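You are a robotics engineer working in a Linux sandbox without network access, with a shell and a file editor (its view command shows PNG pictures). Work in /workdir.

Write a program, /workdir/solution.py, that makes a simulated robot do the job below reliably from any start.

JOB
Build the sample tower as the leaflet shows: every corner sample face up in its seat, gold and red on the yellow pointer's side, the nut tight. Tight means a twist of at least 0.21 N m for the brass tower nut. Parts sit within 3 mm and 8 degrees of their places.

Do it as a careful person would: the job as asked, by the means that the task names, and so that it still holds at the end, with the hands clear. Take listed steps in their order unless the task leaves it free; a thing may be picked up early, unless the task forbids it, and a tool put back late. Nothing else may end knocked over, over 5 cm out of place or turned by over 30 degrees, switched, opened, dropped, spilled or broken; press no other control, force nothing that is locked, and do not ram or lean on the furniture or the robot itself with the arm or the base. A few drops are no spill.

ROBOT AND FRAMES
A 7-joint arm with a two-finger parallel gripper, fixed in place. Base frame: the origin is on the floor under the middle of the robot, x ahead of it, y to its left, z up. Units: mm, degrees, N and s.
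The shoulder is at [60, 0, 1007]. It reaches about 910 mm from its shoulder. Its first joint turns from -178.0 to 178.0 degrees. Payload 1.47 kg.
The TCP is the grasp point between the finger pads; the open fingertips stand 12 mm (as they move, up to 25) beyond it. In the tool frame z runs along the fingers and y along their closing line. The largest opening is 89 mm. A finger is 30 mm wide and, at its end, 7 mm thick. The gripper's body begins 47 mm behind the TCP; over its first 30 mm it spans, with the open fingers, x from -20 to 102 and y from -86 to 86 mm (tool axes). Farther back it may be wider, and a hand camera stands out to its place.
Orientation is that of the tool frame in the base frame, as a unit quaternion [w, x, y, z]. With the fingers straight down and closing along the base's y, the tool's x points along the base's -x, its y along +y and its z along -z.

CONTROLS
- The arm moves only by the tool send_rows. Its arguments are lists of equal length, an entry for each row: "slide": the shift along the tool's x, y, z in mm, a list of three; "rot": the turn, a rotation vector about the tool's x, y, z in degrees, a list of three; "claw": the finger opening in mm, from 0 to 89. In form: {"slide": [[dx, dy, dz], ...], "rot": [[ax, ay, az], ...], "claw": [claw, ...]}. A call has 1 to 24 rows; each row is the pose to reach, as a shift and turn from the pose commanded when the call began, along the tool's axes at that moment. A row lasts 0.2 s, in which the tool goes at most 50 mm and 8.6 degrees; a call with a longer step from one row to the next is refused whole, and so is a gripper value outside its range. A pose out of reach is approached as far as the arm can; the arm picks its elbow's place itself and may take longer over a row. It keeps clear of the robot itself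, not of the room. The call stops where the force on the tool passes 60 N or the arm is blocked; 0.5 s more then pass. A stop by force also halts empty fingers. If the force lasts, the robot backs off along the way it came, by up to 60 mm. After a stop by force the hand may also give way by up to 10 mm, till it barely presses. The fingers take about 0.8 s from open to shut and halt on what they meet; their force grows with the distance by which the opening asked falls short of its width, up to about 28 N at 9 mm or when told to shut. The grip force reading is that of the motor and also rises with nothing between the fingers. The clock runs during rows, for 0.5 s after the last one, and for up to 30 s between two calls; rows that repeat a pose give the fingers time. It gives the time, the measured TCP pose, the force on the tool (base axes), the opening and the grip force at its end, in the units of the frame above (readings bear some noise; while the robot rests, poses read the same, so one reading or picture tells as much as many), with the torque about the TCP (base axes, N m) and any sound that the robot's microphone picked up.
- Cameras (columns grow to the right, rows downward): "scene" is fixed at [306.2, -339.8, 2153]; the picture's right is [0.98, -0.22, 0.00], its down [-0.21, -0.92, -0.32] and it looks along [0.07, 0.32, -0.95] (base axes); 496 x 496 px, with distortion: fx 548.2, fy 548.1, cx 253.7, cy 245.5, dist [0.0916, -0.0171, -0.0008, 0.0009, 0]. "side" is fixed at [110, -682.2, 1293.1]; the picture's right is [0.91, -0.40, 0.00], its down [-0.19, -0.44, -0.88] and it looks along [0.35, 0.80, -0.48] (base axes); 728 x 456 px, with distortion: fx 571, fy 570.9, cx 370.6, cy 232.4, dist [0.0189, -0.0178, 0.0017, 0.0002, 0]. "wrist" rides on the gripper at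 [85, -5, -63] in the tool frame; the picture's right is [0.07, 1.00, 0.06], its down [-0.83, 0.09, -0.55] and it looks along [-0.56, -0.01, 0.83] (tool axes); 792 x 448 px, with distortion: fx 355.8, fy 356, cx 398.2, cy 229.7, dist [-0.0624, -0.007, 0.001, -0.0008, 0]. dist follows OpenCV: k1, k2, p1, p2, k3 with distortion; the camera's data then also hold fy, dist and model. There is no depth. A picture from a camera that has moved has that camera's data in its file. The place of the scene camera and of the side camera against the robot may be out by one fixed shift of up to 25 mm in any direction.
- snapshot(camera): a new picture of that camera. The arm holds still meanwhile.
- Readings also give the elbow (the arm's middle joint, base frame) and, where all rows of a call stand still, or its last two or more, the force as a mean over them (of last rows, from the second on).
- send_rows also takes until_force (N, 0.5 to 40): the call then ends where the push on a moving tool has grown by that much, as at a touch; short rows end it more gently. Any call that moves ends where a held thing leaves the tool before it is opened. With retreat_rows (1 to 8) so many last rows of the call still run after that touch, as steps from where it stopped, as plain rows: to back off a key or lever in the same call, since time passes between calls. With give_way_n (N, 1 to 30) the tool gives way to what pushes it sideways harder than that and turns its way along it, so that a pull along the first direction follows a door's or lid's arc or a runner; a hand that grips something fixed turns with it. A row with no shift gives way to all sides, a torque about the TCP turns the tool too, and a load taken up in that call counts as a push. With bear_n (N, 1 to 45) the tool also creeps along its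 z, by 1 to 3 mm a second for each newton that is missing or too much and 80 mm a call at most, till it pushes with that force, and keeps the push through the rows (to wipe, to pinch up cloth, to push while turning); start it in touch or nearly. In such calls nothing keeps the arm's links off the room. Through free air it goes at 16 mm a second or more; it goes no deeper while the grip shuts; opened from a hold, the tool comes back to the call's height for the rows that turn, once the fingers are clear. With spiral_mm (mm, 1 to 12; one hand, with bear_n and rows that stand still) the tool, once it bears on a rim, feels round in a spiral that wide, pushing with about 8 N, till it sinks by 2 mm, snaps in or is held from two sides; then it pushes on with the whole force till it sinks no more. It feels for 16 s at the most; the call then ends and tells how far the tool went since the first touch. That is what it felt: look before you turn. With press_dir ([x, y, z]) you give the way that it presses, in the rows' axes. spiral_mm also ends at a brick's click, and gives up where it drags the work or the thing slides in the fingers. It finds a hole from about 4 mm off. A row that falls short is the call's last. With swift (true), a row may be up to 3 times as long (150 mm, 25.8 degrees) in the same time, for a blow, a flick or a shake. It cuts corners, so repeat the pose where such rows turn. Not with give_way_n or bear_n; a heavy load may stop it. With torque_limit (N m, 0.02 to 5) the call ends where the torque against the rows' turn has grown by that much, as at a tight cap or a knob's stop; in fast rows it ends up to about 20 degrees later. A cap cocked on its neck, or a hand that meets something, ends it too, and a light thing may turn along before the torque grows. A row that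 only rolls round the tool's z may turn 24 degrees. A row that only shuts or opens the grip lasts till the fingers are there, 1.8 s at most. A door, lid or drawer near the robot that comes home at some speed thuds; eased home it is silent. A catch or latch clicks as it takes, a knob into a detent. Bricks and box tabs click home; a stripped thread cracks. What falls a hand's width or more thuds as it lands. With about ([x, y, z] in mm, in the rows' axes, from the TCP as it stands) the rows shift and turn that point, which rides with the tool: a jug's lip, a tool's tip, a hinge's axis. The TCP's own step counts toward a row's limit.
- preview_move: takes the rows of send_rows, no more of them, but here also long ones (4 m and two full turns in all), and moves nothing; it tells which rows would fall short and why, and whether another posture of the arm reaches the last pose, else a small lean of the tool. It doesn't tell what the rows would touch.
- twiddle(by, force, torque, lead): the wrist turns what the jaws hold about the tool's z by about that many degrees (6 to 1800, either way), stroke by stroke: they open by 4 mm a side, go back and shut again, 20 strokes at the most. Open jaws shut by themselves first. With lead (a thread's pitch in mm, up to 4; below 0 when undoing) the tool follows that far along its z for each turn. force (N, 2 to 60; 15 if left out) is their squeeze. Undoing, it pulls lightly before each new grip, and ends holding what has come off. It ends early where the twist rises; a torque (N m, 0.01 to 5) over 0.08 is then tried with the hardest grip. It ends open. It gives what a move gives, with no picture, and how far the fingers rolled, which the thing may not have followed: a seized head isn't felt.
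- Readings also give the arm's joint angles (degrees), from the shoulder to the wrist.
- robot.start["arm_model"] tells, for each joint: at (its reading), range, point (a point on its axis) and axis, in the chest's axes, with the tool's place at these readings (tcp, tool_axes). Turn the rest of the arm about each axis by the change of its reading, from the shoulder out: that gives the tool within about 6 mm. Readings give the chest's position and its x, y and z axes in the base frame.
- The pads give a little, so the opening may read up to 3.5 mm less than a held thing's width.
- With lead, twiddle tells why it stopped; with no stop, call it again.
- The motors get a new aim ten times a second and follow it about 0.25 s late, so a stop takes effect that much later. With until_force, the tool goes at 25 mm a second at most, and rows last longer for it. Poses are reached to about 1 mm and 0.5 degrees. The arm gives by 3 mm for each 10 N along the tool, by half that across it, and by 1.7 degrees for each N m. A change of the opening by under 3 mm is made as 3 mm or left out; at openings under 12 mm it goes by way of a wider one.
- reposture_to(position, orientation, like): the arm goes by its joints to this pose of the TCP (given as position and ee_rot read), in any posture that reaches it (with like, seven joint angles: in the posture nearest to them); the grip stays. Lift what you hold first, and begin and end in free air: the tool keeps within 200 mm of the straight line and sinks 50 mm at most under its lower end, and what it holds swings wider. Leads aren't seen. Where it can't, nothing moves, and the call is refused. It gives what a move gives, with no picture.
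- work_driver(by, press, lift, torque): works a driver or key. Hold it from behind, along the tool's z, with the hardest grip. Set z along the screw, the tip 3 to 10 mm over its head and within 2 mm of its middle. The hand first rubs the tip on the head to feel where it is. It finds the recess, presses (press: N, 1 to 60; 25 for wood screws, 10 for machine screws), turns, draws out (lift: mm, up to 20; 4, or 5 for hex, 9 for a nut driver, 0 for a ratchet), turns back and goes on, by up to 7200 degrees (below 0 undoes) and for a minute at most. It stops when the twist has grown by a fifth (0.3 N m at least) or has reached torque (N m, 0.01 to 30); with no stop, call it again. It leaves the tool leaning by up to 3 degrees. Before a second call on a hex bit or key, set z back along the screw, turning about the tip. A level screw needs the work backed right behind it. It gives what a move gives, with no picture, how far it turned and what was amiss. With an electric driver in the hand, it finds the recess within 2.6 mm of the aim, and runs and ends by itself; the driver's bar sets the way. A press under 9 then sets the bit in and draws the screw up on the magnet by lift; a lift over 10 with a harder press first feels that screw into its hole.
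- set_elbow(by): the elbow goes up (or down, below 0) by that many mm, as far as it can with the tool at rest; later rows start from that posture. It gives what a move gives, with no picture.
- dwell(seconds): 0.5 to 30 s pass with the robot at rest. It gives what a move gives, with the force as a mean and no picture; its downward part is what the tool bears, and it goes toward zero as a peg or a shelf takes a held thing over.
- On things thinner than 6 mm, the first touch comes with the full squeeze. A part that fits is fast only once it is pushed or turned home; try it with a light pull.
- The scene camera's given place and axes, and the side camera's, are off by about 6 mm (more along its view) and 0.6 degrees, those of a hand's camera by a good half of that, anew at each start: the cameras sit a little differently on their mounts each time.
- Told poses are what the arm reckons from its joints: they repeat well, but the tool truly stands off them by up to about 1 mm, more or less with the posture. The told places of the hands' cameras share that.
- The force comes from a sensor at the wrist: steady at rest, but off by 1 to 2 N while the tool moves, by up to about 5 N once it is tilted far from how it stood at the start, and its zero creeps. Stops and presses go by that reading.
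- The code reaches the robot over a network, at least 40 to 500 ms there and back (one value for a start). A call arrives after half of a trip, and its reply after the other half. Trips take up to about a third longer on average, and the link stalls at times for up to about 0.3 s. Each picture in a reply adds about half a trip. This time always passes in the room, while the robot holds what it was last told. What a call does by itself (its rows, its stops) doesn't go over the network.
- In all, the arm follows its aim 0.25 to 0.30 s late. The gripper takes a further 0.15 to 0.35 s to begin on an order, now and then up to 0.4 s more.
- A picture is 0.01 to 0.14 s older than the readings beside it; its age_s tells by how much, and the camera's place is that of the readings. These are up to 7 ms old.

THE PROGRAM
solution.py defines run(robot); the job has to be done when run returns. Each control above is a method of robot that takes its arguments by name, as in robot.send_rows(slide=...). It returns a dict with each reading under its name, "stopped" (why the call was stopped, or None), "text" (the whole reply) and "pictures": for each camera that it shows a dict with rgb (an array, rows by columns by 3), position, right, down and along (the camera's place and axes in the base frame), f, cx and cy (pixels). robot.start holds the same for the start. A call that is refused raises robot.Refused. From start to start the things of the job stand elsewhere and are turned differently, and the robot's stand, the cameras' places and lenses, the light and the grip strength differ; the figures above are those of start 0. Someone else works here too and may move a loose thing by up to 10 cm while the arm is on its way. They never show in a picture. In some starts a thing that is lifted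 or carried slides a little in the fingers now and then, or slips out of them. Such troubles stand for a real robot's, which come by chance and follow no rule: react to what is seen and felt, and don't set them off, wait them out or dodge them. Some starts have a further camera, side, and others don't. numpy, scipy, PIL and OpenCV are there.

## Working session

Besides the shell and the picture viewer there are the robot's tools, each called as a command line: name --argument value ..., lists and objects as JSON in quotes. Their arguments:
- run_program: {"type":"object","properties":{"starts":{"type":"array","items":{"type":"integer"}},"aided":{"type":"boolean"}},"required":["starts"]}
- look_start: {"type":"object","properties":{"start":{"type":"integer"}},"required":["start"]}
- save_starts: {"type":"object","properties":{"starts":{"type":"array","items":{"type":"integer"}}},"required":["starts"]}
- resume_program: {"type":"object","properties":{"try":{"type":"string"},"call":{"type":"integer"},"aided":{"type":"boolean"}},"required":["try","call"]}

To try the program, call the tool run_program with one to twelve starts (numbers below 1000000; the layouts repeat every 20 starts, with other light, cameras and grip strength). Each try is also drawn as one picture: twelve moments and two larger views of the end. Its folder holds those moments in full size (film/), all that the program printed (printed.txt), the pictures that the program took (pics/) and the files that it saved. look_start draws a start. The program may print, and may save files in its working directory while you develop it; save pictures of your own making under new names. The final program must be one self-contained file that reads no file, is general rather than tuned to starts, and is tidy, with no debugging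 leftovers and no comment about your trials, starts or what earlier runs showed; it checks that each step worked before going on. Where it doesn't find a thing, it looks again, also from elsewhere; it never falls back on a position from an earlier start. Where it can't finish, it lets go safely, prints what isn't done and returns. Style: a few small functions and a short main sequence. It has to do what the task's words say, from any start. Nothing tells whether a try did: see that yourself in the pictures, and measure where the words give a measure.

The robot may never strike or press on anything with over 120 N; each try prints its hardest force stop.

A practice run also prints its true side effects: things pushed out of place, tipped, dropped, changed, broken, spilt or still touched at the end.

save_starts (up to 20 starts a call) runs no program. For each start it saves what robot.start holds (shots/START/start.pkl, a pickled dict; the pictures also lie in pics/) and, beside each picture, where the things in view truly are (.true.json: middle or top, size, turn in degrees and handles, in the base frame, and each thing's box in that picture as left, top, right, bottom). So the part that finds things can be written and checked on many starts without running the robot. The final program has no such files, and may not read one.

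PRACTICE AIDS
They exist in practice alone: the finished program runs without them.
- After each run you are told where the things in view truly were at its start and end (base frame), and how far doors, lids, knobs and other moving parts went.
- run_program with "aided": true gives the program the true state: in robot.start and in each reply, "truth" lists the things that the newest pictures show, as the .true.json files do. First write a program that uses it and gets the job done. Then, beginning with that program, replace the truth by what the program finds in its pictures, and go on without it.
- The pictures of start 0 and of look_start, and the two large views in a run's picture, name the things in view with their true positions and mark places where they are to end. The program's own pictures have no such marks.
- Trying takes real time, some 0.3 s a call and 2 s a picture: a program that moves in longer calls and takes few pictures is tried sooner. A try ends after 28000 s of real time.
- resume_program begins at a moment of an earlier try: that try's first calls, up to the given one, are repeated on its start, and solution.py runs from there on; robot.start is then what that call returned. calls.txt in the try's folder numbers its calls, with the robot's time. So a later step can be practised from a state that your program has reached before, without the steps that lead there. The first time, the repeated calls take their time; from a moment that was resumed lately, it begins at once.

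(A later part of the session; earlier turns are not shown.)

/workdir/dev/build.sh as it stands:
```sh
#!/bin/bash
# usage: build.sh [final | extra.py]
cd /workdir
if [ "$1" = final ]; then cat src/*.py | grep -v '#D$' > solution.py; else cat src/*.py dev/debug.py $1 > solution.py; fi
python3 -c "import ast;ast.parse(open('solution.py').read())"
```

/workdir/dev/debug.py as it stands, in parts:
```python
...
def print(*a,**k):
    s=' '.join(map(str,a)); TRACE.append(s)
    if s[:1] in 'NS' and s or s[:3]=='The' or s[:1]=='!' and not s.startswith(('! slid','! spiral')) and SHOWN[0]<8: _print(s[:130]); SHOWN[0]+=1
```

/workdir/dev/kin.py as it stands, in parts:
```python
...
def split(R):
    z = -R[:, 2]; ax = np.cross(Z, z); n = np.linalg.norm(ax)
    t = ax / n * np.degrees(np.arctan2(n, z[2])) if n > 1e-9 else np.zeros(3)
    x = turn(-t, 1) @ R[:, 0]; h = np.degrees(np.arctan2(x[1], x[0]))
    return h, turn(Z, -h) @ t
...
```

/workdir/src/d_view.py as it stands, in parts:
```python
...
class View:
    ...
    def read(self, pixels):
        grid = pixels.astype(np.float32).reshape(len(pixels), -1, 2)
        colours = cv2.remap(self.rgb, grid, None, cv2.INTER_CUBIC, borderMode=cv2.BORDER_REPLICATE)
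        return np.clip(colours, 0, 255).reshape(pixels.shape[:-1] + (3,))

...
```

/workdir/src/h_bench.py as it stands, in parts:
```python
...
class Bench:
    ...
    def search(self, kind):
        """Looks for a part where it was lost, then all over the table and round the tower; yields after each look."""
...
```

```bash
cd /workdir && cat src/f_arm.py src/g_plan.py
```

```text
# ---------------------------------------------------------------- the arm

WRIST = 247.0          # from the TCP back to the wrist
WRIST_OFFSET = 76.0    # from there across to the forearm's end
REACH = 645.0          # from the shoulder to the forearm's end


def split(pose):
    """A tool pose's heading, and its lean as a rotation vector in the heading's axes."""
    lean = swing(Z, -pose[:3, 2])
    heading = bearing((turn(-lean) @ pose)[:3, 0])
    return heading, apply(turn(-Z * heading), lean)


def between(a, b, share):
    pose = a @ turn(rotvec(inv(a) @ b) * share)
    pose[:3, 3] += (b - a)[:3, 3] * share
    return pose


def line(start, end, step=40.0):
    distance, angle = apart(start, end)
    count = int(max(distance / step, angle / 7.2)) + 1
    return [between(start, end, k / count) for k in range(1, count + 1)]


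class Arm:
    """The robot, commanded by poses in the base frame."""

    def __init__(self, robot):
        self.robot = robot
        self.model = {key: np.array(value) for key, value in robot.start["arm_model"].items()}
        self.chest = np.array(robot.start["chest position"])
        self.shoulder = self.chest + self.model["point"][0]
        self.mount_error = np.zeros(6)
        self.claw = min(89.0, robot.start["gripper_width"])
        self.note(robot.start)
        self.mount = inv(self.pose) @ self.look().told

    def note(self, reply):
        w, *v = reply["ee_rot"]
        self.pose = shift(*reply["position"]) @ turn(unit(np.array(v)) * 2 * np.degrees(np.arctan2(np.linalg.norm(v), w)))
        self.force, self.torque = np.array(reply["ft_force"]), np.array(reply["torque"])
        self.opening, self.joints, self.reply = reply["gripper_width"], np.array(reply["joint angles"]), reply
        return reply

    def look(self):
        picture = self.robot.snapshot(camera="wrist")["pictures"]["wrist"]
        return View(picture, self.pose, self.opening, self.mount_error)

    def forward(self, joints):
        """The tool's pose, and the joints' axes and places, at these joint angles."""
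        pose, axes, points = shift(*self.chest), [], []
        for axis, point, angle in zip(self.model["axis"], self.model["point"], joints - self.model["at"]):
            axes.append(pose[:3, :3] @ axis)
            points.append(apply(pose, point))
            pose = pose @ shift(*point) @ turn(axis * angle) @ shift(*-point)
        pose = pose @ shift(*self.model["tcp"])
        pose[:3, :3] = pose[:3, :3] @ self.model["tool_axes"].T
        return pose, np.array(axes), np.array(points)

    def stretch(self, pose):
        x, y, z = apply(inv(pose), self.shoulder)
        return np.hypot(z + WRIST, np.hypot(x, y) - WRIST_OFFSET)

    def drawn_in(self, pose):
        """The pose, brought nearer at the same height if it is beyond easy reach."""
        inward = unit((self.shoulder - apply(pose, -WRIST * Z)) * (1, 1, 0))
        return shift(*inward * 1.2 * max(0, self.stretch(pose) - REACH + 10)) @ pose

    def posture(self, pose):
        """Joint angles that reach the pose with the elbow straight up, or None."""
        if not 170 < self.stretch(pose) < REACH:
            return None
        azimuth, _, _, heading = self.polar(pose)[:4]
        joints, free = np.array([azimuth, 15, 0, 95, 0, 70, -heading]), [0, 1, 3, 4, 5, 6]
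        for _ in range(30):
            at, axes, points = self.forward(joints)
            miss = np.r_[(pose - at)[:3, 3] / 300, np.radians(rotvec(pose @ inv(at)))]
            if np.abs(miss).max() < 2e-3:
                return wrap(joints)
            rates = np.c_[np.cross(axes, at[:3, 3] - points) / 300, axes][free]
            step = np.degrees(np.linalg.solve(rates @ rates.T + 1e-4 * np.eye(6), rates @ miss))
            joints[free] += step * min(1, 25 / np.abs(step).max())
        return None

    def polar(self, pose):
        """A pose as the wrist's azimuth and radius, the TCP's height, heading against azimuth, and lean."""
        wrist = apply(pose, -WRIST * Z) - self.shoulder
        heading, lean = split(pose)
        return np.r_[bearing(wrist), np.hypot(*wrist[:2]), pose[2, 3], wrap(heading - bearing(wrist)), lean]

    def unpolar(self, polar):
        azimuth, radius, height, heading = polar[:4]
        pose = shift(*self.shoulder) @ turn(Z * azimuth) @ shift(radius) @ turn(Z * heading) @ turn(polar[4:])
        pose = pose @ FINGERS_DOWN @ shift(z=WRIST)
        pose[2, 3] = height
        return pose

    def arc(self, start, end, turned_by=1.0):
        """Rows that swing round the shoulder, keep the last joint in range and have turned by that share of the way."""
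        def poses(shares):
            return [self.unpolar(a + (b - a) * np.r_[[s] * 3, [min(1, s / turned_by)] * 4]) for s in shares]

        a, b = self.polar(start), self.polar(end)
        for polar, joints in ((a, self.joints), (b, self.posture(end))):
            if joints is not None:
                polar[3] = wrap(polar[3] + joints[6]) - joints[6]
        shares = np.linspace(0, 1, 21)
        rows = np.cumsum([0] + [max(np.divide(apart(*pair), (40, 7))) for pair in itertools.pairwise(poses(shares))])
        return poses(np.interp(np.linspace(0, rows[-1], int(rows[-1]) + 2)[1:], rows, shares))

    def follow(self, poses, claw=None, **options):
        self.claw = self.claw if claw is None else float(claw)
        for first in range(0, len(poses), 24):
            rows = [inv(self.pose) @ pose for pose in poses[first:first + 24]]
            reply = self.note(self.robot.send_rows(slide=[row[:3, 3].tolist() for row in rows],
                                                   rot=[rotvec(row).tolist() for row in rows],
                                                   claw=[self.claw] * len(rows), **options))
            if reply["stopped"] or max(apart(self.pose, poses[first + len(rows) - 1])) > 4:
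                break
        return reply

    def move(self, end, claw=None, step=40.0, **options):
        return self.follow(line(self.pose, end, step), claw, **options)

    def straighten(self):
        """Brings the elbow back on top if it has swung aside."""
        joints = self.posture(self.pose)
        if abs(self.joints[2]) > 15 and joints is not None:
            self.note(self.robot.reposture_to(position=self.reply["position"], orientation=self.reply["ee_rot"], like=joints.tolist()))


# ---------------------------------------------------------------- choosing grasps

LEANS = {"sleeve": [35], "tier": [35], "sample": [0], "header": [0, -20, 20], "nut": [0]}   # 35 lets the rod pass the gripper
REGRASP_LEANS = [quarter + lean for quarter in range(0, 360, 90) for lean in (0, 25, 40, 50, 65)]

# hold is the hand in the part's frame; way lists its shifts from there: one before the grip, the others after it
Grasp = collections.namedtuple("Grasp", "cost start hold width way goal", defaults=[None] * 5)


def hand_boxes(opening):
    """Fingers, body, cable box, camera and wrist."""
    return np.array(finger_boxes(opening) + [
        ((-22, -52, -77), (22, 52, -47)), ((-36, -52, -150), (36, 52, -77)), ((-56, -21, -128), (0, 21, -89)),
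        ((0, -26, -125), (102, 26, -70)), ((0, -26, -125), (115, 26, -84)), ((-55, -55, -300), (55, 55, -150))])


def clearance(hand, boxes, points):
    """The least distance from the points to the boxes that ride on the hand; below zero inside."""
    local = apply(inv(hand), points)
    local = local[((local > boxes[:, 0].min(0) - 30) & (local < boxes[:, 1].max(0) + 30)).all(1), None]
    out = np.maximum(boxes[:, 0] - local, local - boxes[:, 1])
    return (np.linalg.norm(out.clip(0), axis=-1) + out.max(-1).clip(None, 0)).min(initial=30.0)


def lowest(hand, boxes):
    return hand[2, 3] + (boxes * hand[2, :3]).min(1).sum(1).min()


def grips(kind):
    """Where a part can be held: (frame between the pads, its y along their closing line; width; cost)."""
    if kind.form == "sample":
        length, width, _ = np.array(SAMPLES[kind.size]) * kind.scale
        side, inner = (length - width) / 2, length / 2 - width - 18.5
        ways = [(shift(inner, side, 8.5), 0, width, 1), (shift(side, inner, 8.5), 90, width, 1),
                (shift(0, side, 8.5), 90, length, 0), (shift(side, 0, 8.5), 0, length, 0)]
    else:
        heights, width, step = {"tier": ([16], 2 * HUB, 90), "header": ([17], 20.7, 180),
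                                "sleeve": ([12.5, 17], 24.6, 15), "nut": ([8], 29.6, 15)}[kind.form]
        ways = [(shift(z=height * kind.scale), angle, width * kind.scale, cost)
                for cost, height in enumerate(heights) for angle in range(0, 180, step)]
    if kind.form == "sleeve":
        ways.append((shift(z=kind.height / 2) @ turn(Y * -90), 90, kind.height, 0))
    if kind.form == "header":
        ways.append((shift(z=kind.height / 2), 90, 68 * kind.scale, 2))
    return [(frame @ turn(Z * (angle + flip)), width, cost) for frame, angle, width, cost in ways for flip in (0, 180)]


def deepest(aims, floors, width):
    """The shift from the pads' aim to the TCP that takes a part deepest, the fingertips above the floors."""
    def depth(aside):
        return min([9] + [(aim[2, 3] - floor - 16 * abs(aim[2, 0]) - aside * aim[2, 0]) / -aim[2, 2]
                          for aim, floor in zip(aims, floors)])

    aside = max((0, 3, -3, 6, -6, 8, -8), key=lambda aside: depth(aside) - 0.055 * aside ** 2)
    return shift(-aside, 0, depth(aside) - fingertip(width)), depth(aside)


class Planner:
    """Rates poses of the hand among obstacles; the lower the cost the better."""

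    def __init__(self, bench, without=None):
        self.arm, self.obstacles, self.clutter = bench.arm, bench.obstacles(without), bench.clutter
        self.level, self.roofs, self.known = bench.table.level, bench.tower[2:3], {}

    def room(self, hand, opening):
        boxes = hand_boxes(opening)
        return clearance(hand, boxes, self.obstacles[self.obstacles[:, 2] > lowest(hand, boxes) - 0.8])

    def cost(self, hand, opening):
        key = (hand.round(2) + 0.0).tobytes(), opening
            self.known[key] = self.rate(hand, opening)

    def rate(self, hand, opening):
        joints = self.arm.posture(hand)
        if joints is None or abs(joints[6]) > 170 or abs(joints[4]) > 110 or joints[5] < 10 or joints[3] < 35:
            return np.inf
        forearm = np.linspace(*self.arm.forward(joints)[2][[3, 5]], 12)
        over_rod = np.linalg.norm(forearm - self.obstacles[self.obstacles[:, 2].argmax()], axis=1).min()
        return (np.interp(self.room(hand, opening), (-20, -2, 0, 2, 6, 15), (200, 30, 5, 1.5, 0.2, 0))
                + np.interp(clearance(hand, hand_boxes(opening), self.clutter), (-50, 0, 15, 30), (40, 4, 0.5, 0))
                + 30 * ramp(over_rod, 95, 60) ** 2 + 2 * ramp(abs(joints[6]), 110, 170) ** 2
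                + 2 * ramp(joints[5], 20, 10) + ramp(joints[3], 135, 170) + ramp(joints[3], 50, 35))

    def finger_floor(self, kind, pose):
        """How low the fingertips may go beside a part."""
        bottom = apply(pose, kind.blob.corners)[:, 2].min()
        if kind.form == "tier":
            return pose[2, 3] + PLATE * kind.scale + 1.8
        return bottom + (FENCE_TOP * kind.scale + 1 if kind.form == "sample" and bottom > self.level + 25 else 2.5)

    def outward(self, part):
        """The level shift that brings a part out from under the tower's lowest tier, or None."""
        for roof in self.roofs:
            away, box = unit((part.middle - roof.middle) * (1, 1, 0)), roof.kind.box - [Z * 30, Z * 10]
            for distance in range(0, 100, 10):
                if clearance(roof.pose, box, part.points + distance * away) > 8:
                    return distance * away if distance else None
        return None

    def takes(self, part, goal, leans):
        """The ways to pick a part up that can leave it in the goal's attitude, with these leans of the hand against it."""
        kind, slant, found = part.kind, 0.1 + np.radians(apart(part.pose, levelled(part).pose)[1]), []
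        outward, floors = self.outward(part), {max(self.finger_floor(kind, part.pose), least) for least in (0, self.level)}
        for twin, (frame, width, cost), lean, floor in itertools.product(kind.twins, grips(kind), leans, floors):
            start, aim = part.pose @ twin, frame @ turn(Y * lean) @ FINGERS_DOWN
            aims = start @ aim, goal @ aim
            if all(at[2, 2] < -0.5 and at[2, 0] > -0.69 and abs(at[2, 1]) < slant for at in aims):
                back, depth = deepest(aims, (floor, self.finger_floor(kind, goal)), width)
                if depth > -2 and clearance(aim @ back, hand_boxes(width + 2), kind.blob.points) > 0:
                    slope = aims[0][:3, 2] / aims[0][2, 2]
                    way = [38 * Z] * 2 if outward is None else [38 * slope, 11 * slope, 11 * slope + outward]
                    cost += 8 * ramp(depth, 2, -2) + 0.3 * (lean != leans[0]) + self.passage(aims[0] @ back, width + 6, way)
                    found.append(Grasp(cost, start, aim @ back, width, way))
        return sorted((take for take in found if take.cost < 40), key=lambda take: take.cost)

    def passage(self, hand, opening, way):
        return max(self.cost(shift(*step) @ hand, opening) for step in [0 * Z] + way)

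    def best(self, takes, goals, drop):
        """The best of these ways to bring a part down on one of the goals from so far above it."""
        best = Grasp(np.inf)
        for take, goal in itertools.product(takes, goals):
            if take.cost < best.cost:
                roll = self.arm.polar(goal @ take.hold)[3] - self.arm.polar(take.start @ take.hold)[3]
                cost = take.cost + self.passage(goal @ take.hold, take.width + 4, [drop * Z]) + 0.002 * abs(roll)
                best = take._replace(cost=cost, goal=goal) if cost < best.cost else best
        return best
```

```bash
cd /workdir && cat src/h_bench.py dev/debug.py
```

```text
# ---------------------------------------------------------------- the bench: what stands where

LOOKOUTS = ((78, 500), (55, 640), (45, 440), (25, 620), (15, 420), (-5, 600), (-15, 440), (-45, 420))   # azimuth, radius
SIDES = ((-60, 0, 0), (60, 0, 0), (0, 0, 0), (-110, 0, 0), (110, 0, 0),                                 # heading, lean, squint
         (0, -15, 23), (0, -15, -23), (0, -30, 23), (0, -30, -23))
MORE_SIDES = ((-155, 0, 0), (155, 0, 0), (-85, 15, 0), (85, 15, 0), (-135, 15, 0), (135, 15, 0))


def top_floor(tower):
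    """The top tier and what is on it."""
    tiers = [k for k, thing in enumerate(tower) if thing.kind.form == "tier"]
    return tower[tiers[-1]:] if tiers else []


def tower_move(tower, views, spread, start=np.eye(4), screens=()):
    """How the tower has moved from where it is believed to be, and how well that fits the views."""
    tower = [Thing(thing.kind, start @ thing.pose) for thing in tower]
    move, support = refit_together(tower[:1] + top_floor(tower), views, spread, shift(*tower[0].pose[:3, 3]), tower + list(screens))
    return move @ start, support


class Bench:
    """The arm, the loose parts, the tower so far, and the part in the hand (posed in the tool's frame)."""

    def __init__(self, robot):
        self.arm, self.table, self.kit = Arm(robot), None, make_kit(1.015)
        self.loose, self.doubtful, self.tower, self.lost_at = [], [], [], []
        self.held, self.grasp, self.tight = None, None, False
        self.clutter = self.ledge = np.zeros((0, 3))

    @property
    def needed(self):
        return [self.kit[name] for name in STEPS[len(self.tower[1:]):]]

    def obstacles(self, without=None):
        return np.vstack([thing.points for thing in self.loose + self.tower if thing is not without] + [self.ledge])

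    # ---- moving about

    def route(self, goal, opening):
        """Poses that lead over a goal, clear of the parts and the rod; a held part stays low till it nears the tower."""
        def safe_height(pose):
            for height in np.arange(0, 300, 15) + (min(pose[2, 3], low) if self.held else pose[2, 3]):
                hand = arm.drawn_in(raised(pose, height - pose[2, 3]))
                if clearance(hand, boxes, obstacles) > 19 and clearance(hand, boxes, self.clutter) > leeway:
                    break
            return height

        arm, obstacles, boxes = self.arm, self.obstacles()[::3], hand_boxes(opening)
        if self.held:
            boxes = np.r_[boxes, [(self.held.points.min(0), self.held.points.max(0))]]
        if self.tower and not (self.held and self.held.kind.form == "sample"):
            berth = np.mgrid[-100:101:25, -100:101:25, 15:191:25].reshape(3, -1).T * self.tower[0].kind.scale
            obstacles = np.r_[obstacles, apply(self.tower[0].pose, berth[np.hypot(*berth.T[:2]) < 105])]
        low = min(arm.pose[2, 3], goal[2, 3])
        leeway = min(15, *(clearance(pose, boxes, self.clutter) for pose in (arm.pose, goal))) - 10
        poses = [arm.pose] + arm.arc(arm.pose, goal, 0.6 if self.held else 1.0)
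        heights = ndimage.maximum_filter1d([safe_height(pose) for pose in poses], 3)
        heights[[0, -1]] = np.maximum(heights[[0, -1]], (arm.pose[2, 3], goal[2, 3]))
        if self.held:
            near = [np.linalg.norm((pose - self.tower[0].pose)[:2, 3]) < 190 for pose in poses]
            heights[near] = heights[near].max(initial=0)
        heights = np.minimum(np.maximum.accumulate(heights), np.maximum.accumulate(heights[::-1])[::-1])
        if self.held: say('  route', (heights - heights[0]).round().astype(int), heights[0] - arm.pose[2, 3], leeway)  #D
        return [arm.pose] + [arm.drawn_in(raised(pose, height - pose[2, 3])) for pose, height in zip(poses, heights)]

    def travel(self, goal, claw=None):
        """Goes over to a pose and comes down on it gently."""
        arm, way = self.arm, self.route(goal, max(self.arm.opening, claw or 0))
        stopped = arm.follow([row for a, b in itertools.pairwise(way) for row in line(a, b, 45)], claw)["stopped"]
        if not stopped and max(apart(arm.pose, way[-1])) < 5 and apart(arm.pose, goal)[0] > 3:
            stopped = arm.move(goal, until_force=10)["stopped"]
        if stopped or max(apart(arm.pose, goal)) > 5:
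            raise Trouble(f"the arm did not get where it should ({stopped})")

    def go_to_lookout(self, azimuth, radius):
        self.travel(hand_at(self.arm.shoulder + apply(turn(Z * azimuth), (radius, 0, 78)), azimuth, -30), 89)
        self.arm.straighten()

    def stand_back(self):
        self.go_to_lookout(bearing(self.arm.pose[:3, 3] - self.arm.shoulder), 400)

    # ---- looking

    def overview(self, offset=0):
        """Views of the whole table from high up."""
        views = []
        for azimuth, radius in LOOKOUTS:
            self.go_to_lookout(azimuth + offset, radius + 4 * offset)
            views.append(self.arm.look())
        return views

    def viewpoints(self, point, sides, distance):
        """Free poses from which the camera faces a point, each as near to that distance as may be."""
        planner, poses = Planner(self), []
        for heading, lean, squint in sides:
            hand = hand_at((0, 0, 0), heading + bearing(point - self.arm.shoulder), lean)
            gaze = hand @ self.arm.mount @ turn(Y * squint)
            tries = (shift(*point - apply(gaze, Z * (distance + extra))) @ hand for extra in (0, 40, 80, 130))
            poses += itertools.islice((p for p in tries if planner.cost(p, 89) < 1.5 and planner.room(p, 89) > 25), 1)
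        return poses

    def look_from(self, poses):
        views, poses = [], sorted(poses, key=lambda pose: self.arm.polar(pose)[3] * np.sign(self.arm.joints[6]))
        for pose in poses:
            self.travel(pose, 89)
            views.append(self.arm.look())
        return views

    def views_of(self, point, count=2, distance=210):
        """Looks at a point from near by, and from sides as different as can be reached."""
        def hidden(pose):
            eye, ring = (pose @ self.arm.mount)[:3, 3], point + np.c_[circle(20, 8), [8] * 8]
            return np.mean(np.any([thing.hides(eye, ring) for thing in self.tower if thing.kind.size], 0))

        def merit(poses):
            rays = [(pose @ self.arm.mount)[:3, 3] - point for pose in poses]
            angle = min(np.linalg.norm(swing(*pair)) for pair in itertools.combinations(rays, 2))
            flaws = sum(0.1 * np.linalg.norm(ray) + 25 * (unit(ray)[2] > 0.97) for ray in rays)
            return min(angle, 45) - flaws - 60 * sum(map(hidden, poses))

        poses = self.viewpoints(point, SIDES, distance)
        if sum(hidden(pose) < 0.3 for pose in poses) < count:
            poses += self.viewpoints(point, MORE_SIDES, distance)
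        return self.look_from(max(itertools.combinations(poses, count), key=merit, default=poses))

    def tops(self, views, level=None):
        return [TopView(view, self.table, level) for view in views]

    def survey(self):
        """Finds the table, the foot and the parts, and calibrates the camera and the kit's size on a tier."""
        arm, views = self.arm, []
        for offset in (0, 10, -10):
            views += self.overview(offset)
            self.table = Table(views, arm.shoulder)
            tiers = find_things(self.tops(views), [self.kit[size + " tier"] for size in SIZES])
            if len(tiers) > 1:
                self.table.learn(views, tiers)
                foot = max((top.foot_guess(self.kit["foot"]) for top in self.tops(views)), key=lambda guess: guess.score)
                if foot.score > 0.2:
                    break
        else:
            raise Trouble("the foot and the tiers were not found")
        self.loose, self.tower = tiers, [foot]
        self.clutter = self.table.clutter(self.tops(views), tiers + [foot])
        self.calibrate(min(tiers, key=lambda tier: abs(np.linalg.norm((tier.middle - arm.shoulder)[:2]) - 450)), views)
        foot, *tiers = [refit(Thing(self.kit[t.kind.name], t.pose), views, (4, 4, 4, 0, 0, 3)) for t in [foot] + tiers]
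        tops = self.tops(views)
        samples = find_things(tops[::-1], [kind for kind in self.needed if kind.form == "sample"], tiers + [foot])
        parts = find_things(tops, [kind for kind in self.needed if not kind.size], samples + tiers + [foot])
        self.loose, self.tower = tiers + parts + samples, [foot]
        self.clutter = self.table.clutter(tops, self.loose + self.tower)
        self.table.learn_mats([tiers + parts, samples], foot)
        say('found', len(self.loose), [(t.kind.name, round(float(t.score), 2)) for t in self.loose if t.score < .74], keep('survey', views, self.loose))  #D

    def calibrate(self, tier, far_views):
        views = [view for view in far_views if view.shows(tier.points).mean() > 0.7]
        poses = self.viewpoints(tier.middle, ((-120, 0, 0), (120, 0, 0), (0, -30, 20)), 250)
        poses += self.viewpoints(tier.middle, ((-90, -30, 0), (-60, 0, 0), (0, 0, -15), (60, 0, 0), (90, 20, 0)), 185)
        close = self.look_from(poses)
        error, seen, scale = self_calibrate(tier, views + close)
        say("cal", len(close), error, "%.3f" % scale, seen.score, 'f', close[0].focal[0], self.arm.mount[:3, 3], keep("cal", close, [seen]))  #D
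        self.arm.mount_error[:], self.kit, self.table.level = error, make_kit(scale), seen.pose[2, 3]
        self.scale = scale  #D

    def update(self, tops, lost):
        self.loose = find_things(tops, self.needed, self.tower + self.doubtful, self.loose, lost)

    def inspect(self, point, lost=None):
        """Looks closely round a point, on the table or on the top tier, and brings the map up to date there."""
        views, floor = self.views_of(point), top_floor(self.tower)
        if floor and point[2] > floor[0].pose[2, 3]:
            tops, kind = self.tops(views, floor[0].pose[2, 3] + PLATE), self.needed[0]
            there = [thing for thing in self.loose if coincide(thing, floor[0], 0.3)]
            found = [thing for thing in find_things(tops, [kind], floor[1:], there, lost) if coincide(thing, floor[0], 0.3)]
            self.loose = found + [thing for thing in self.loose if thing not in there]
        else:
            tops, grid = self.tops(views), level_grid(point[:2] - 90, 60, 3.0, self.table.level - 1)
            self.update(tops, lost)
            votes = sum((top.sample(top.uncovered(self.loose) * (0.3 - top.masks["table"]), grid) for top in tops), np.zeros((60, 60)))
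            self.ledge = grid[ndimage.binary_opening(votes > 0, iterations=2)]          # a mat stands above the bare top
        say(' inspect', point, len(self.loose), '/', len(self.needed), keep('inspect', views, self.loose))  #D

    def measure(self, kind):
        """Looks closely at the likeliest part of this kind on the map; returns it if it is there."""
        for _ in range(3):
            guess = max((t for t in self.loose if t.kind is kind), key=lambda t: t.score - 0.001 * tilt(t.pose), default=None)
            if guess is None:
                break
            self.inspect(guess.middle, kind if tilt(guess.pose) > 45 else None)
            self.loose = [thing for thing in self.loose if thing is not guess]
            for thing in self.loose:
                if thing.kind is kind and np.linalg.norm(thing.middle - guess.middle) < 40:
                    say('! weak ' * bool(thing.score < .7) + kind.name, 'at', thing.pose[:3, 3], 'tilt', tilt(thing.pose), thing.score)  #D
                    return thing
            say('! not there', kind.name, guess.middle)  #D
        return None

    def search(self, kind):
        """Looks for a part where it was lost, then all over the table and round the tower; yields after each look."""
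        while self.lost_at:
            point = self.lost_at.pop(0)
            if sum(thing.kind is kind and thing.score > 0.7 for thing in self.loose) < self.needed.count(kind):
                self.inspect(point, kind)
        yield
        for offset in (-5, 5):
            say('! overview for', kind.name)  #D
            yield self.update(self.tops(self.overview(offset)), kind)
            for tier in top_floor(self.tower)[:1]:
                yield self.inspect(tier.middle + 6 * offset * Y, kind)
            for angle in range(0, 360, 120):
                yield self.inspect(apply(self.tower[0].pose @ turn(Z * (angle + 6 * offset)), (130, 0, 10)), kind)

    def locate(self, kind):
        """Finds a loose part of this kind; takes one that fits poorly only if there is no better."""
        self.doubtful = []
        for _ in self.search(kind):
            part = self.measure(kind)
            if part and part.score > 0.7:
                return part
            if part:
                self.loose.remove(part)
                self.doubtful.append(part)
        self.loose, self.doubtful = self.loose + self.doubtful, []
        part = self.measure(kind)
        if not part:
            raise Trouble(f"the {kind.name} was not found")
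        return part

    def measure_tower(self, count=2, newcomers=()):
        """Measures the tower, with or without these parts, searching for it if it has been moved; returns the views."""
        def best(views, spread, starts):
            moves = [tower_move(tower, views, spread, start) for tower in towers for start in starts]
            return max(moves, key=lambda move: move[1])

        towers = [self.tower + list(newcomers)] + [self.tower] * len(newcomers)
        for attempt in range(4):
            foot, top = towers[0][0].pose, towers[0][-1].pose
            views = self.views_of(apply(foot, Z * max(110, (top - foot)[2, 3])), count, 230 + 40 * attempt)
            move, support = best(views, (2, 2, 0.5 if towers[0][1:] else 2, 0, 0, 1.5), [np.eye(4)])
            supports = [best([view], (0.7, 0.7, 0.5, 0, 0, 0.3), [move])[1] for view in views]
            say('  tower', six(inv(foot) @ move @ foot), *supports, keep('tower', views, [Thing(t.kind, move @ t.pose) for t in self.tower[:1] + top_floor(towers[0])]))  #D
            if min(supports) < 0.5:
                starts = [shift(x, y) for x in range(-100, 101, 20) for y in range(-100, 101, 20) if np.hypot(x, y) < 115]
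                move, support = best(views[-1:], (8, 8, 0, 0, 0, 8), starts)
                say('! tower search', six(inv(foot) @ move @ foot), support)  #D
            for thing in towers[0] if support > 0.4 else ():
                thing.pose = move @ thing.pose
            if min(supports) >= 0.5:
                return views
        raise Trouble("the tower was not found")


import pickle, time, traceback
np.set_printoptions(precision=1, suppress=True, linewidth=200)
LOG=[]; STATE={'n':0}; TEXTS=[]
def six(T): return np.r_[T[:3,3], rotvec(T)]
def say(*a): print(*[('%.2f'%x if isinstance(x,(float,np.floating)) else x[:45] if isinstance(x,str) and x.startswith('stopped') else x) for x in a],'@%d'%STATE['n'])
_vinit=View.__init__
def _vi(self,*a): _vinit(self,*a); self.call=STATE['n']
View.__init__=_vi
def keep(tag, views, things=()):
    for v in views: LOG.append((tag, v.__dict__|{'rgb':None}, [(t.kind.name,t.pose.copy()) for t in things]))
    return '#%d'%(len(LOG)-1)
class Spy:
    def __init__(s,r): s.r=r; s.start=r.start; s.Refused=r.Refused
    def __getattr__(s,name):
        def f(**k):
            r=getattr(s.r,name)(**k); STATE['n']+=1
            if name!='snapshot': TEXTS.append('%d %s %s | %s'%(STATE['n'],name,{a:(len(b) if a=='claw' else b) for a,b in k.items() if a not in('slide','rot','position','orientation','like')},' '.join(r['text'].split())))
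            return r
        return f
_run=run
def run(robot):
    t0=time.time(); c0=time.process_time()
    try: _run(Spy(robot))
    finally:
        b=STATE.get('bench'); pickle.dump((LOG,getattr(b,'scale',1)),open('log.pkl','wb'))
        if hasattr(b,'table'): pickle.dump(b.table.__dict__,open('table.pkl','wb'))
        open('texts.txt','w').write('\n'.join(TEXTS))
        open('trace.txt','w').write('\n'.join(TRACE)); _print('wall %.0f cpu %.0f'%(time.time()-t0,time.process_time()-c0))
TRACE=[]; _print=print; SHOWN=[0]
def print(*a,**k):
    s=' '.join(map(str,a)); TRACE.append(s)
    if s[:1] in 'NS' and s or s[:3]=='The' or s[:1]=='!' and not s.startswith(('! slid','! spiral')) and SHOWN[0]<8: _print(s[:130]); SHOWN[0]+=1
```

```bash
cd /workdir && ls runs | tail -30; sed -n 1,60p runs/022_start7/trace.txt | cut -c1-170
```

```text
017_start16
017_start17
017_start2
017_start3
017_start4
017_start5
018_start5
019_start5
020_start15
020_start4
021_start15
021_start4
022_start10
022_start11
022_start12
022_start13
022_start18
022_start19
022_start2
022_start3
022_start6
022_start7
022_start8
022_start9
023_start3
024_start3
025_start3
026_start8
027_start8
028_start18
cal 8 [-0.7  1.   3.6  0.2  0.1 -0. ] 0.974 0.87 f 241.90 [ 86.9   2.3 -62.4] #7 @39
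found 20 [('medium tier', 0.69)] #15 @39
  tower [ 0.2  0.3 -0.8  0.   0.  -0.1] 0.85 0.87 0.83 #18 @45
 inspect [210.9 453.2 760.9] 20 / 20 #20 @50
sleeve at [210.6 452.8 749.7] tilt 0.00 0.85 @50
  plan 0.19 23.97 inf @50
  pre [-0.3  0.1  0.1 -0.   0.  -0. ] 0.98 room 14.68 #21 @53
  down None [ 0.3 -0.4  0.3 -0.2 -0.4 -0.3] [ 52.  45.  38.  94. -43.  87. -13.] @54
  route [  0   0  15  15  15 150 180 180 180 180 180] 0.00 5 @56
  inhand [ 0.  -0.3  1.1  0.   0.  -0. ] 0.87 22.40 #22 @59
  rod [ 0.1  0.  -0.1] 0.80 #23 @59
  lower False [ 0.1  0.6  0.1  0.3  0.  -0.1] [ 0.2 -0.3  0.7] @60
  lower True [-0.5 -0.5  4.5 -0.2  0.  -0.1] [0.9 1.1 0.2] @61
! slid sleeve [-2.2 -0.1 -2.7 -0.  -6.4 -0. ] 0.85 22.40 #24 @62
  on rod 0.67 #25 @62
! spiral stopped in row 2: it sank and bears again, or [ 0.  -0.6 -2.6] [1.1 0.1 0.3] @63
  lower True [ 1.2 -2.2  0.3  4.9  2.1 -0.3] [ 0.7 -1.2  0.6] @64
  tower [-0.6  2.   0.2  0.   0.   0.1] 0.76 0.86 #27 @70
  CHECK [-0.1 -0.6  0.8 -0.3 -0.2 -0. ] 0.89 0.50 #28 @70
 inspect [403.1 550.9 760.2] 19 / 19 #30 @75
large tier at [402.5 550.8 749.6] tilt 0.00 0.92 @75
  plan 0.35 23.97 inf @75
  pre [-0.5  0.5 -0.2  0.  -0.   0. ] 0.92 room 17.69 #31 @78
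  down None [-0.2  0.5 -0.1 -0.1 -0.1 -0.3] [ 17.  46.  40. 106.  10.  17. 109.] @79
  route [  0   0  15  15  15  15 120 150 180 180 180 180 180 180 180 180] 60.00 5 @81
  inhand [-0.3 -0.7  0.4 -0.2 -0.1  0. ] 0.86 24.00 #32 @84
  lower False [ 0.1 -0.3 -0.1 -0.   0.  -0.2] [ 0.4  0.  -2.6] @85
  lower True [ 0.7  0.   1.9 -0.   0.  -0.3] [-0.6  0.  -0.4] @86
  inhand [ 0.5  0.2 -0.1  0.1  0.1  0.1] 0.85 24.00 #33 @87
  on rod 0.87 #34 @87
  tower [-0.2  0.1  0.6  0.   0.  -0.2] 0.85 0.89 #36 @94
  CHECK [-0.1  0.   0.5 -0.2 -0.1 -0. ] 0.90 0.50 #37 @94
 inspect [376.2  13.5 760.2] 18 / 18 #39 @99
large white sample at [376.   13.3 751.5] tilt 0.00 0.87 @99
  plan 0.77 66.83 inf @99
  pre [0.3 0.  0.3 0.  0.  0. ] 0.93 room 10.87 #40 @102
  down None [-0.1 -0.2 -0.7  0.   0.   0. ] [ -7.  -1.  11. 156.   0.  25. -17.] @103
  route [  0   0  15  30  30  30  75 150 165 165 165 165] 0.00 5 @105
  inhand [ 0.2  0.  -0.8  0.   0.8  0. ] 0.87 66.80 #41 @108
  tier [-0.2  0.6 -0.2 -0.1  0.1  0.1] 0.93 #42 @108
  lower False [-0.4 -0.2  9.3 -0.2 -0.   0.1] [ 0.1 -0.4  0. ] @109
  inhand [ 0.2 -0.   0.4  0.  -0.1 -0.1] 0.85 66.80 #43 @110
  tier [-0.3  0.4 -0.1 -0.1  0.1  0.1] 0.97 #44 @110
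  lower False [ 0.   0.5 -0.2 -0.1  0.  -0. ] [0.3 0.  0.1] @111
  tower [ 0.2 -0.1 -0.1  0.   0.   0.1] 0.89 0.91 #46 @117
  tier on foot [-0.1 -0.1 39.  -0.5 -0.9 89.9] colour 0.86 0.82 @117
  CHECK [-0.7  0.1  0.8 -0.2  0.8  0.2] 0.77 0.50 #47 @117
 inspect [313.   28.3 759.4] 17 / 17 #49 @124
large blue sample at [313.1  28.  751.3] tilt 0.00 0.90 @124
  plan 1.34 66.83 inf @124
  pre [-0.1 -0.2  0.3  0.   0.   0.1] 0.93 room 29.39 #50 @127
  down None [-0.6 -0.3  0.4  0.4  0.   0.1] [-12. -13.  19. 168.  11.  24.  22.] @128
  route [  0   0  15  30  30  30  30  30  30  30  30 165 165] 0.00 5 @130
  inhand [ 0.5 -0.3  0.6 -0.1 -0.1  0.1] 0.96 66.80 #51 @133
  tier [-0.4 -0.1  0.2 -1.  -0.3  0.1] 0.94 #52 @133
  lower False [ 0.  -0.4  9.3  0.2  0.4 -0.1] [ 0.1 -0.2 -0.4] @134
  inhand [ 0.2 -0.2 -0.1 -0.3  0.1  0.1] 0.84 66.80 #53 @135
  tier [-0.5 -0.2  0.2 -0.9 -0.3  0.1] 0.96 #54 @135
  lower False [-0.2  0.7 -0.5 -0.  -0.3  0. ] [-0.1  0.2  0.4] @136
  tower [ 0.1 -0.  -0.1  0.   0.   0.3] 0.82 0.79 #56 @142
```

```bash
cd /workdir && cat > dev/t16.py <<'E'
import re,glob,sys,numpy as np
np.set_printoptions(precision=1,suppress=True,linewidth=200)
def vec(l): return np.array([float(x) for x in re.search(r'\[(.*?)\]',l).group(1).split()])
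rows=[]
for f in sorted(glob.glob('runs/%s*/trace.txt'%sys.argv[1])):
    L=open(f).read().split('\n'); cur=None
    for l in L:
        m=re.search(r'(\w+ \w+ sample) at',l)
        if m: cur=dict(run=f[5:-10],name=m.group(1),ih=[],low=[],w=0)
        if cur is None: continue
        if l.startswith('  plan'): cur['w']=l.split()[2]
        if l.startswith(('  inhand','! slid')): cur['ih'].append((vec(l),float(l.split(']')[1].split()[0])))
        if l.startswith('  lower'): cur['low'].append((l.split()[1],vec(l)))
        if l.startswith('  CHECK'):
            cur['chk']=vec(l); cur['sc']=float(l.split(']')[1].split()[0]); rows.append(cur); cur=None
A=np.array([np.r_[r['ih'][0][0],r['ih'][1][0]] for r in rows if len(r['ih'])>1])
print(len(rows),'mean',A.mean(0),'sd',A.std(0)); print('corr x',np.corrcoef(A[:,0],A[:,6])[0,1],'y',np.corrcoef(A[:,1],A[:,7])[0,1])
for r in rows:
    if len(r['ih'])>2 or len(r['ih'])==2 and (r['low'][-1][1][2]>1.2 or np.linalg.norm(r['chk'][:3])>1.8):
        print(r['run'],r['name'],r['w'],[(a[[0,1,2,4]],s) for a,s in r['ih']],[(a,b[2]) for a,b in r['low'][1::2]],r['chk'],r['sc'])
C=np.array([r['chk'] for r in rows if len(r['ih'])>1]); print('check mean',C.mean(0),'sd',C.std(0))
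print('final left',np.percentile([r['low'][-1][1][2] for r in rows if len(r['ih'])>1],[0,10,50,90,95,99,100]), np.mean([r['low'][-1][0]=='True' for r in rows if len(r['ih'])>1]))
E
python3 dev/t16.py 022 | sed 's/array//g; s/np.float64//g' | cut -c1-330
```

```text
167 mean [-0.  -0.   0.2 -0.1  0.3  0.   0.2  0.1  0.1 -0.   0.1 -0. ] sd [0.9 0.5 1.1 0.4 1.6 0.3 0.4 0.3 0.6 0.2 0.7 0.2]
corr x -0.06876325852638855 y -0.242768851693978
022_start10 medium gold sample 56.92 [(([ 0.4, -0.4,  0.8,  1.4]), 0.85), (([0.1, 0.2, 0.5, 0.5]), 0.91)] [('False', (0.2))] [-0.1  1.7 -1.4 -0.2  0.  -0.1] 0.83
022_start10 small gold sample 43.21 [(([ 0.3, -0.3,  1.6, -0.6]), 0.89), (([ 0.5, -0.4,  0.4,  0.2]), 0.97), (([ 0.3, -0.1,  0.1, -0.1]), 0.97), (([ 0.2, -0.2,  0.5, -0. ]), 0.99)] [('True', (3.3)), ('True', (2.7)), ('True', (3.4)), ('True', (3.5))] [ 1.1  0.9 -5.4 -1.2  0.5 -1. ] 0.59
022_start10 small gold sample 43.21 [(([ 0.4, -0.7,  1.5, -0.1]), 0.9), (([ 0.5, -0.2,  1.3, -0.2]), 0.96), (([ 0.4,  0. ,  0. , -0.2]), 0.96), (([ 0.4,  0.4, -0.3, -0.1]), 0.96)] [('True', (4.5)), ('True', (2.2)), ('True', (4.5)), ('True', (2.9))] [ 0.6  0.9 -4.6 -0.7  1.  -0.6] 0.48
022_start11 small blue sample 41.13 [(([-0.5,  0.1,  3.2, -0. ]), 0.86), (([ 0.4,  0.3,  0.5, -0.5]), 0.86), (([ 0.2, -0. ,  0.3,  0.1]), 0.85)] [('True', (2.5)), ('False', (1.8))] [-0.6 -0.2 -0.2  0.7  0.6 -0.1] 0.87
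022_start11 small gold sample 41.13 [(([-0. , -0.2,  0.3, -0.3]), 0.82), (([ 0.6, -0.4,  1.2,  0.1]), 0.89)] [('False', (1.6))] [-0.1  1.1 -1.5 -0.9 -1.  -0.4] 0.77
022_start13 small gold sample 42.79 [(([ 0.9, -0. ,  1.8,  1.3]), 0.82), (([ 0.3, -0.1,  0. , -0.4]), 0.84), (([ 0.6, -0.2,  0.4, -0.7]), 0.91)] [('True', (2.1)), ('False', (0.3))] [ 0.5 -1.2 -1.1 -0.9  0.1  0.1] 0.84
022_start19 large gold sample 69.50 [(([-0.6,  0.3, -0.3,  2.1]), 0.92), (([ 0.4, -0.1,  0.5, -0.1]), 0.83)] [('False', (-0.3))] [-1.   0.5 -1.5  0.7  1.  -0.1] 0.87
022_start2 large red sample 72.20 [(([-0.2,  0.1,  0.2,  1.2]), 0.75), (([ 0.7,  0.6,  0.2, -0.9]), 0.74)] [('False', (0.2))] [ 1.1  0.2  1.7 -1.8 -2.1  0. ] 0.77
022_start2 large gold sample 72.20 [(([-0. , -0.5,  0.6, -0.2]), 0.9), (([1.2, 0. , 0.9, 0. ]), 0.86)] [('False', (0.4))] [-0.5 -0.5 -1.9 -0.4 -0.1 -0.4] 0.69
022_start2 medium gold sample 58.10 [(([-5.2,  1.5, -4.4,  4.2]), 0.81), (([ 0.4,  0.1, -0.2,  1.1]), 0.87)] [('False', (-1.0))] [ 4.8  0.5 -1.5  0.7 -0.2  1.7] 0.68
022_start2 medium gold sample 58.10 [(([ 2.2, -0.5,  2.1, -0.5]), 0.72), (([ 0.2, -0.2,  0.5,  0. ]), 0.85)] [('False', (0.4))] [-1.3 -1.  -2.4 -0.7  0.6  0.1] 0.74
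022_start2 small white sample 44.10 [(([-2.8, -0.1, -3.2,  3. ]), 0.7), (([ 0.1, -0.2, -0.4, -2. ]), 0.81)] [('False', (-0.9))] [ 0.5  3.2  2.6  4.7 -0.8 -0.1] 0.84
022_start3 medium gold sample 54.35 [(([ 1. , -0.4, -0.1,  1.3]), 0.79), (([-0.2, -0.2,  0.1,  1. ]), 0.91)] [('False', (-0.6))] [-0.6  1.   1.5  0.2  0.6  0.8] 0.74
022_start7 small gold sample 40.82 [(([ 0.2, -0.1,  0.8,  3.3]), 0.93), (([ 0.2,  0.3, -1.4,  1.2]), 0.98)] [('False', (-0.6))] [-0.   0.2 -2.1 -2.1 -0.2 -0.8] 0.74
022_start8 small white sample 43.60 [(([-3.8, -0.8, -5.3,  3.9]), 0.75), (([ 0.4,  0.5, -0.1,  0.7]), 0.82)] [('False', (-0.1))] [ 4.7  0.2  2.7  0.2 -5.8  0.4] 0.85
022_start9 large gold sample 69.17 [(([0.2, 0.2, 0.4, 0.3]), 0.92), (([ 0.4, -0. , -0. , -0.2]), 0.91)] [('False', (0.1))] [-1.1  0.5  3.2  0.9  1.6 -0.5] 0.82
022_start9 small white sample 42.25 [(([ 0.1, -0.4, -1. , -1.1]), 0.89), (([ 0.2, -0.4,  2.7,  0.8]), 0.82)] [('False', (1.3))] [-0.1  0.2  0.4  0.7 -0.2  0.4] 0.87
check mean [ 0.   0.1 -0.1  0.3 -0.2  0.1] sd [0.7 0.5 1.  0.8 0.8 0.6]
final left [-1.2 -0.9 -0.2  0.4  1.1  2.4  3.5] 0.04794520547945205
```

```bash
cd /workdir && dev/build.sh && rm -rf /tmp/src_029 && cp -r src /tmp/src_029; df -h /workdir | tail -1
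```

```text
/dev/vda        252G  4.7G   77G   6% /
```

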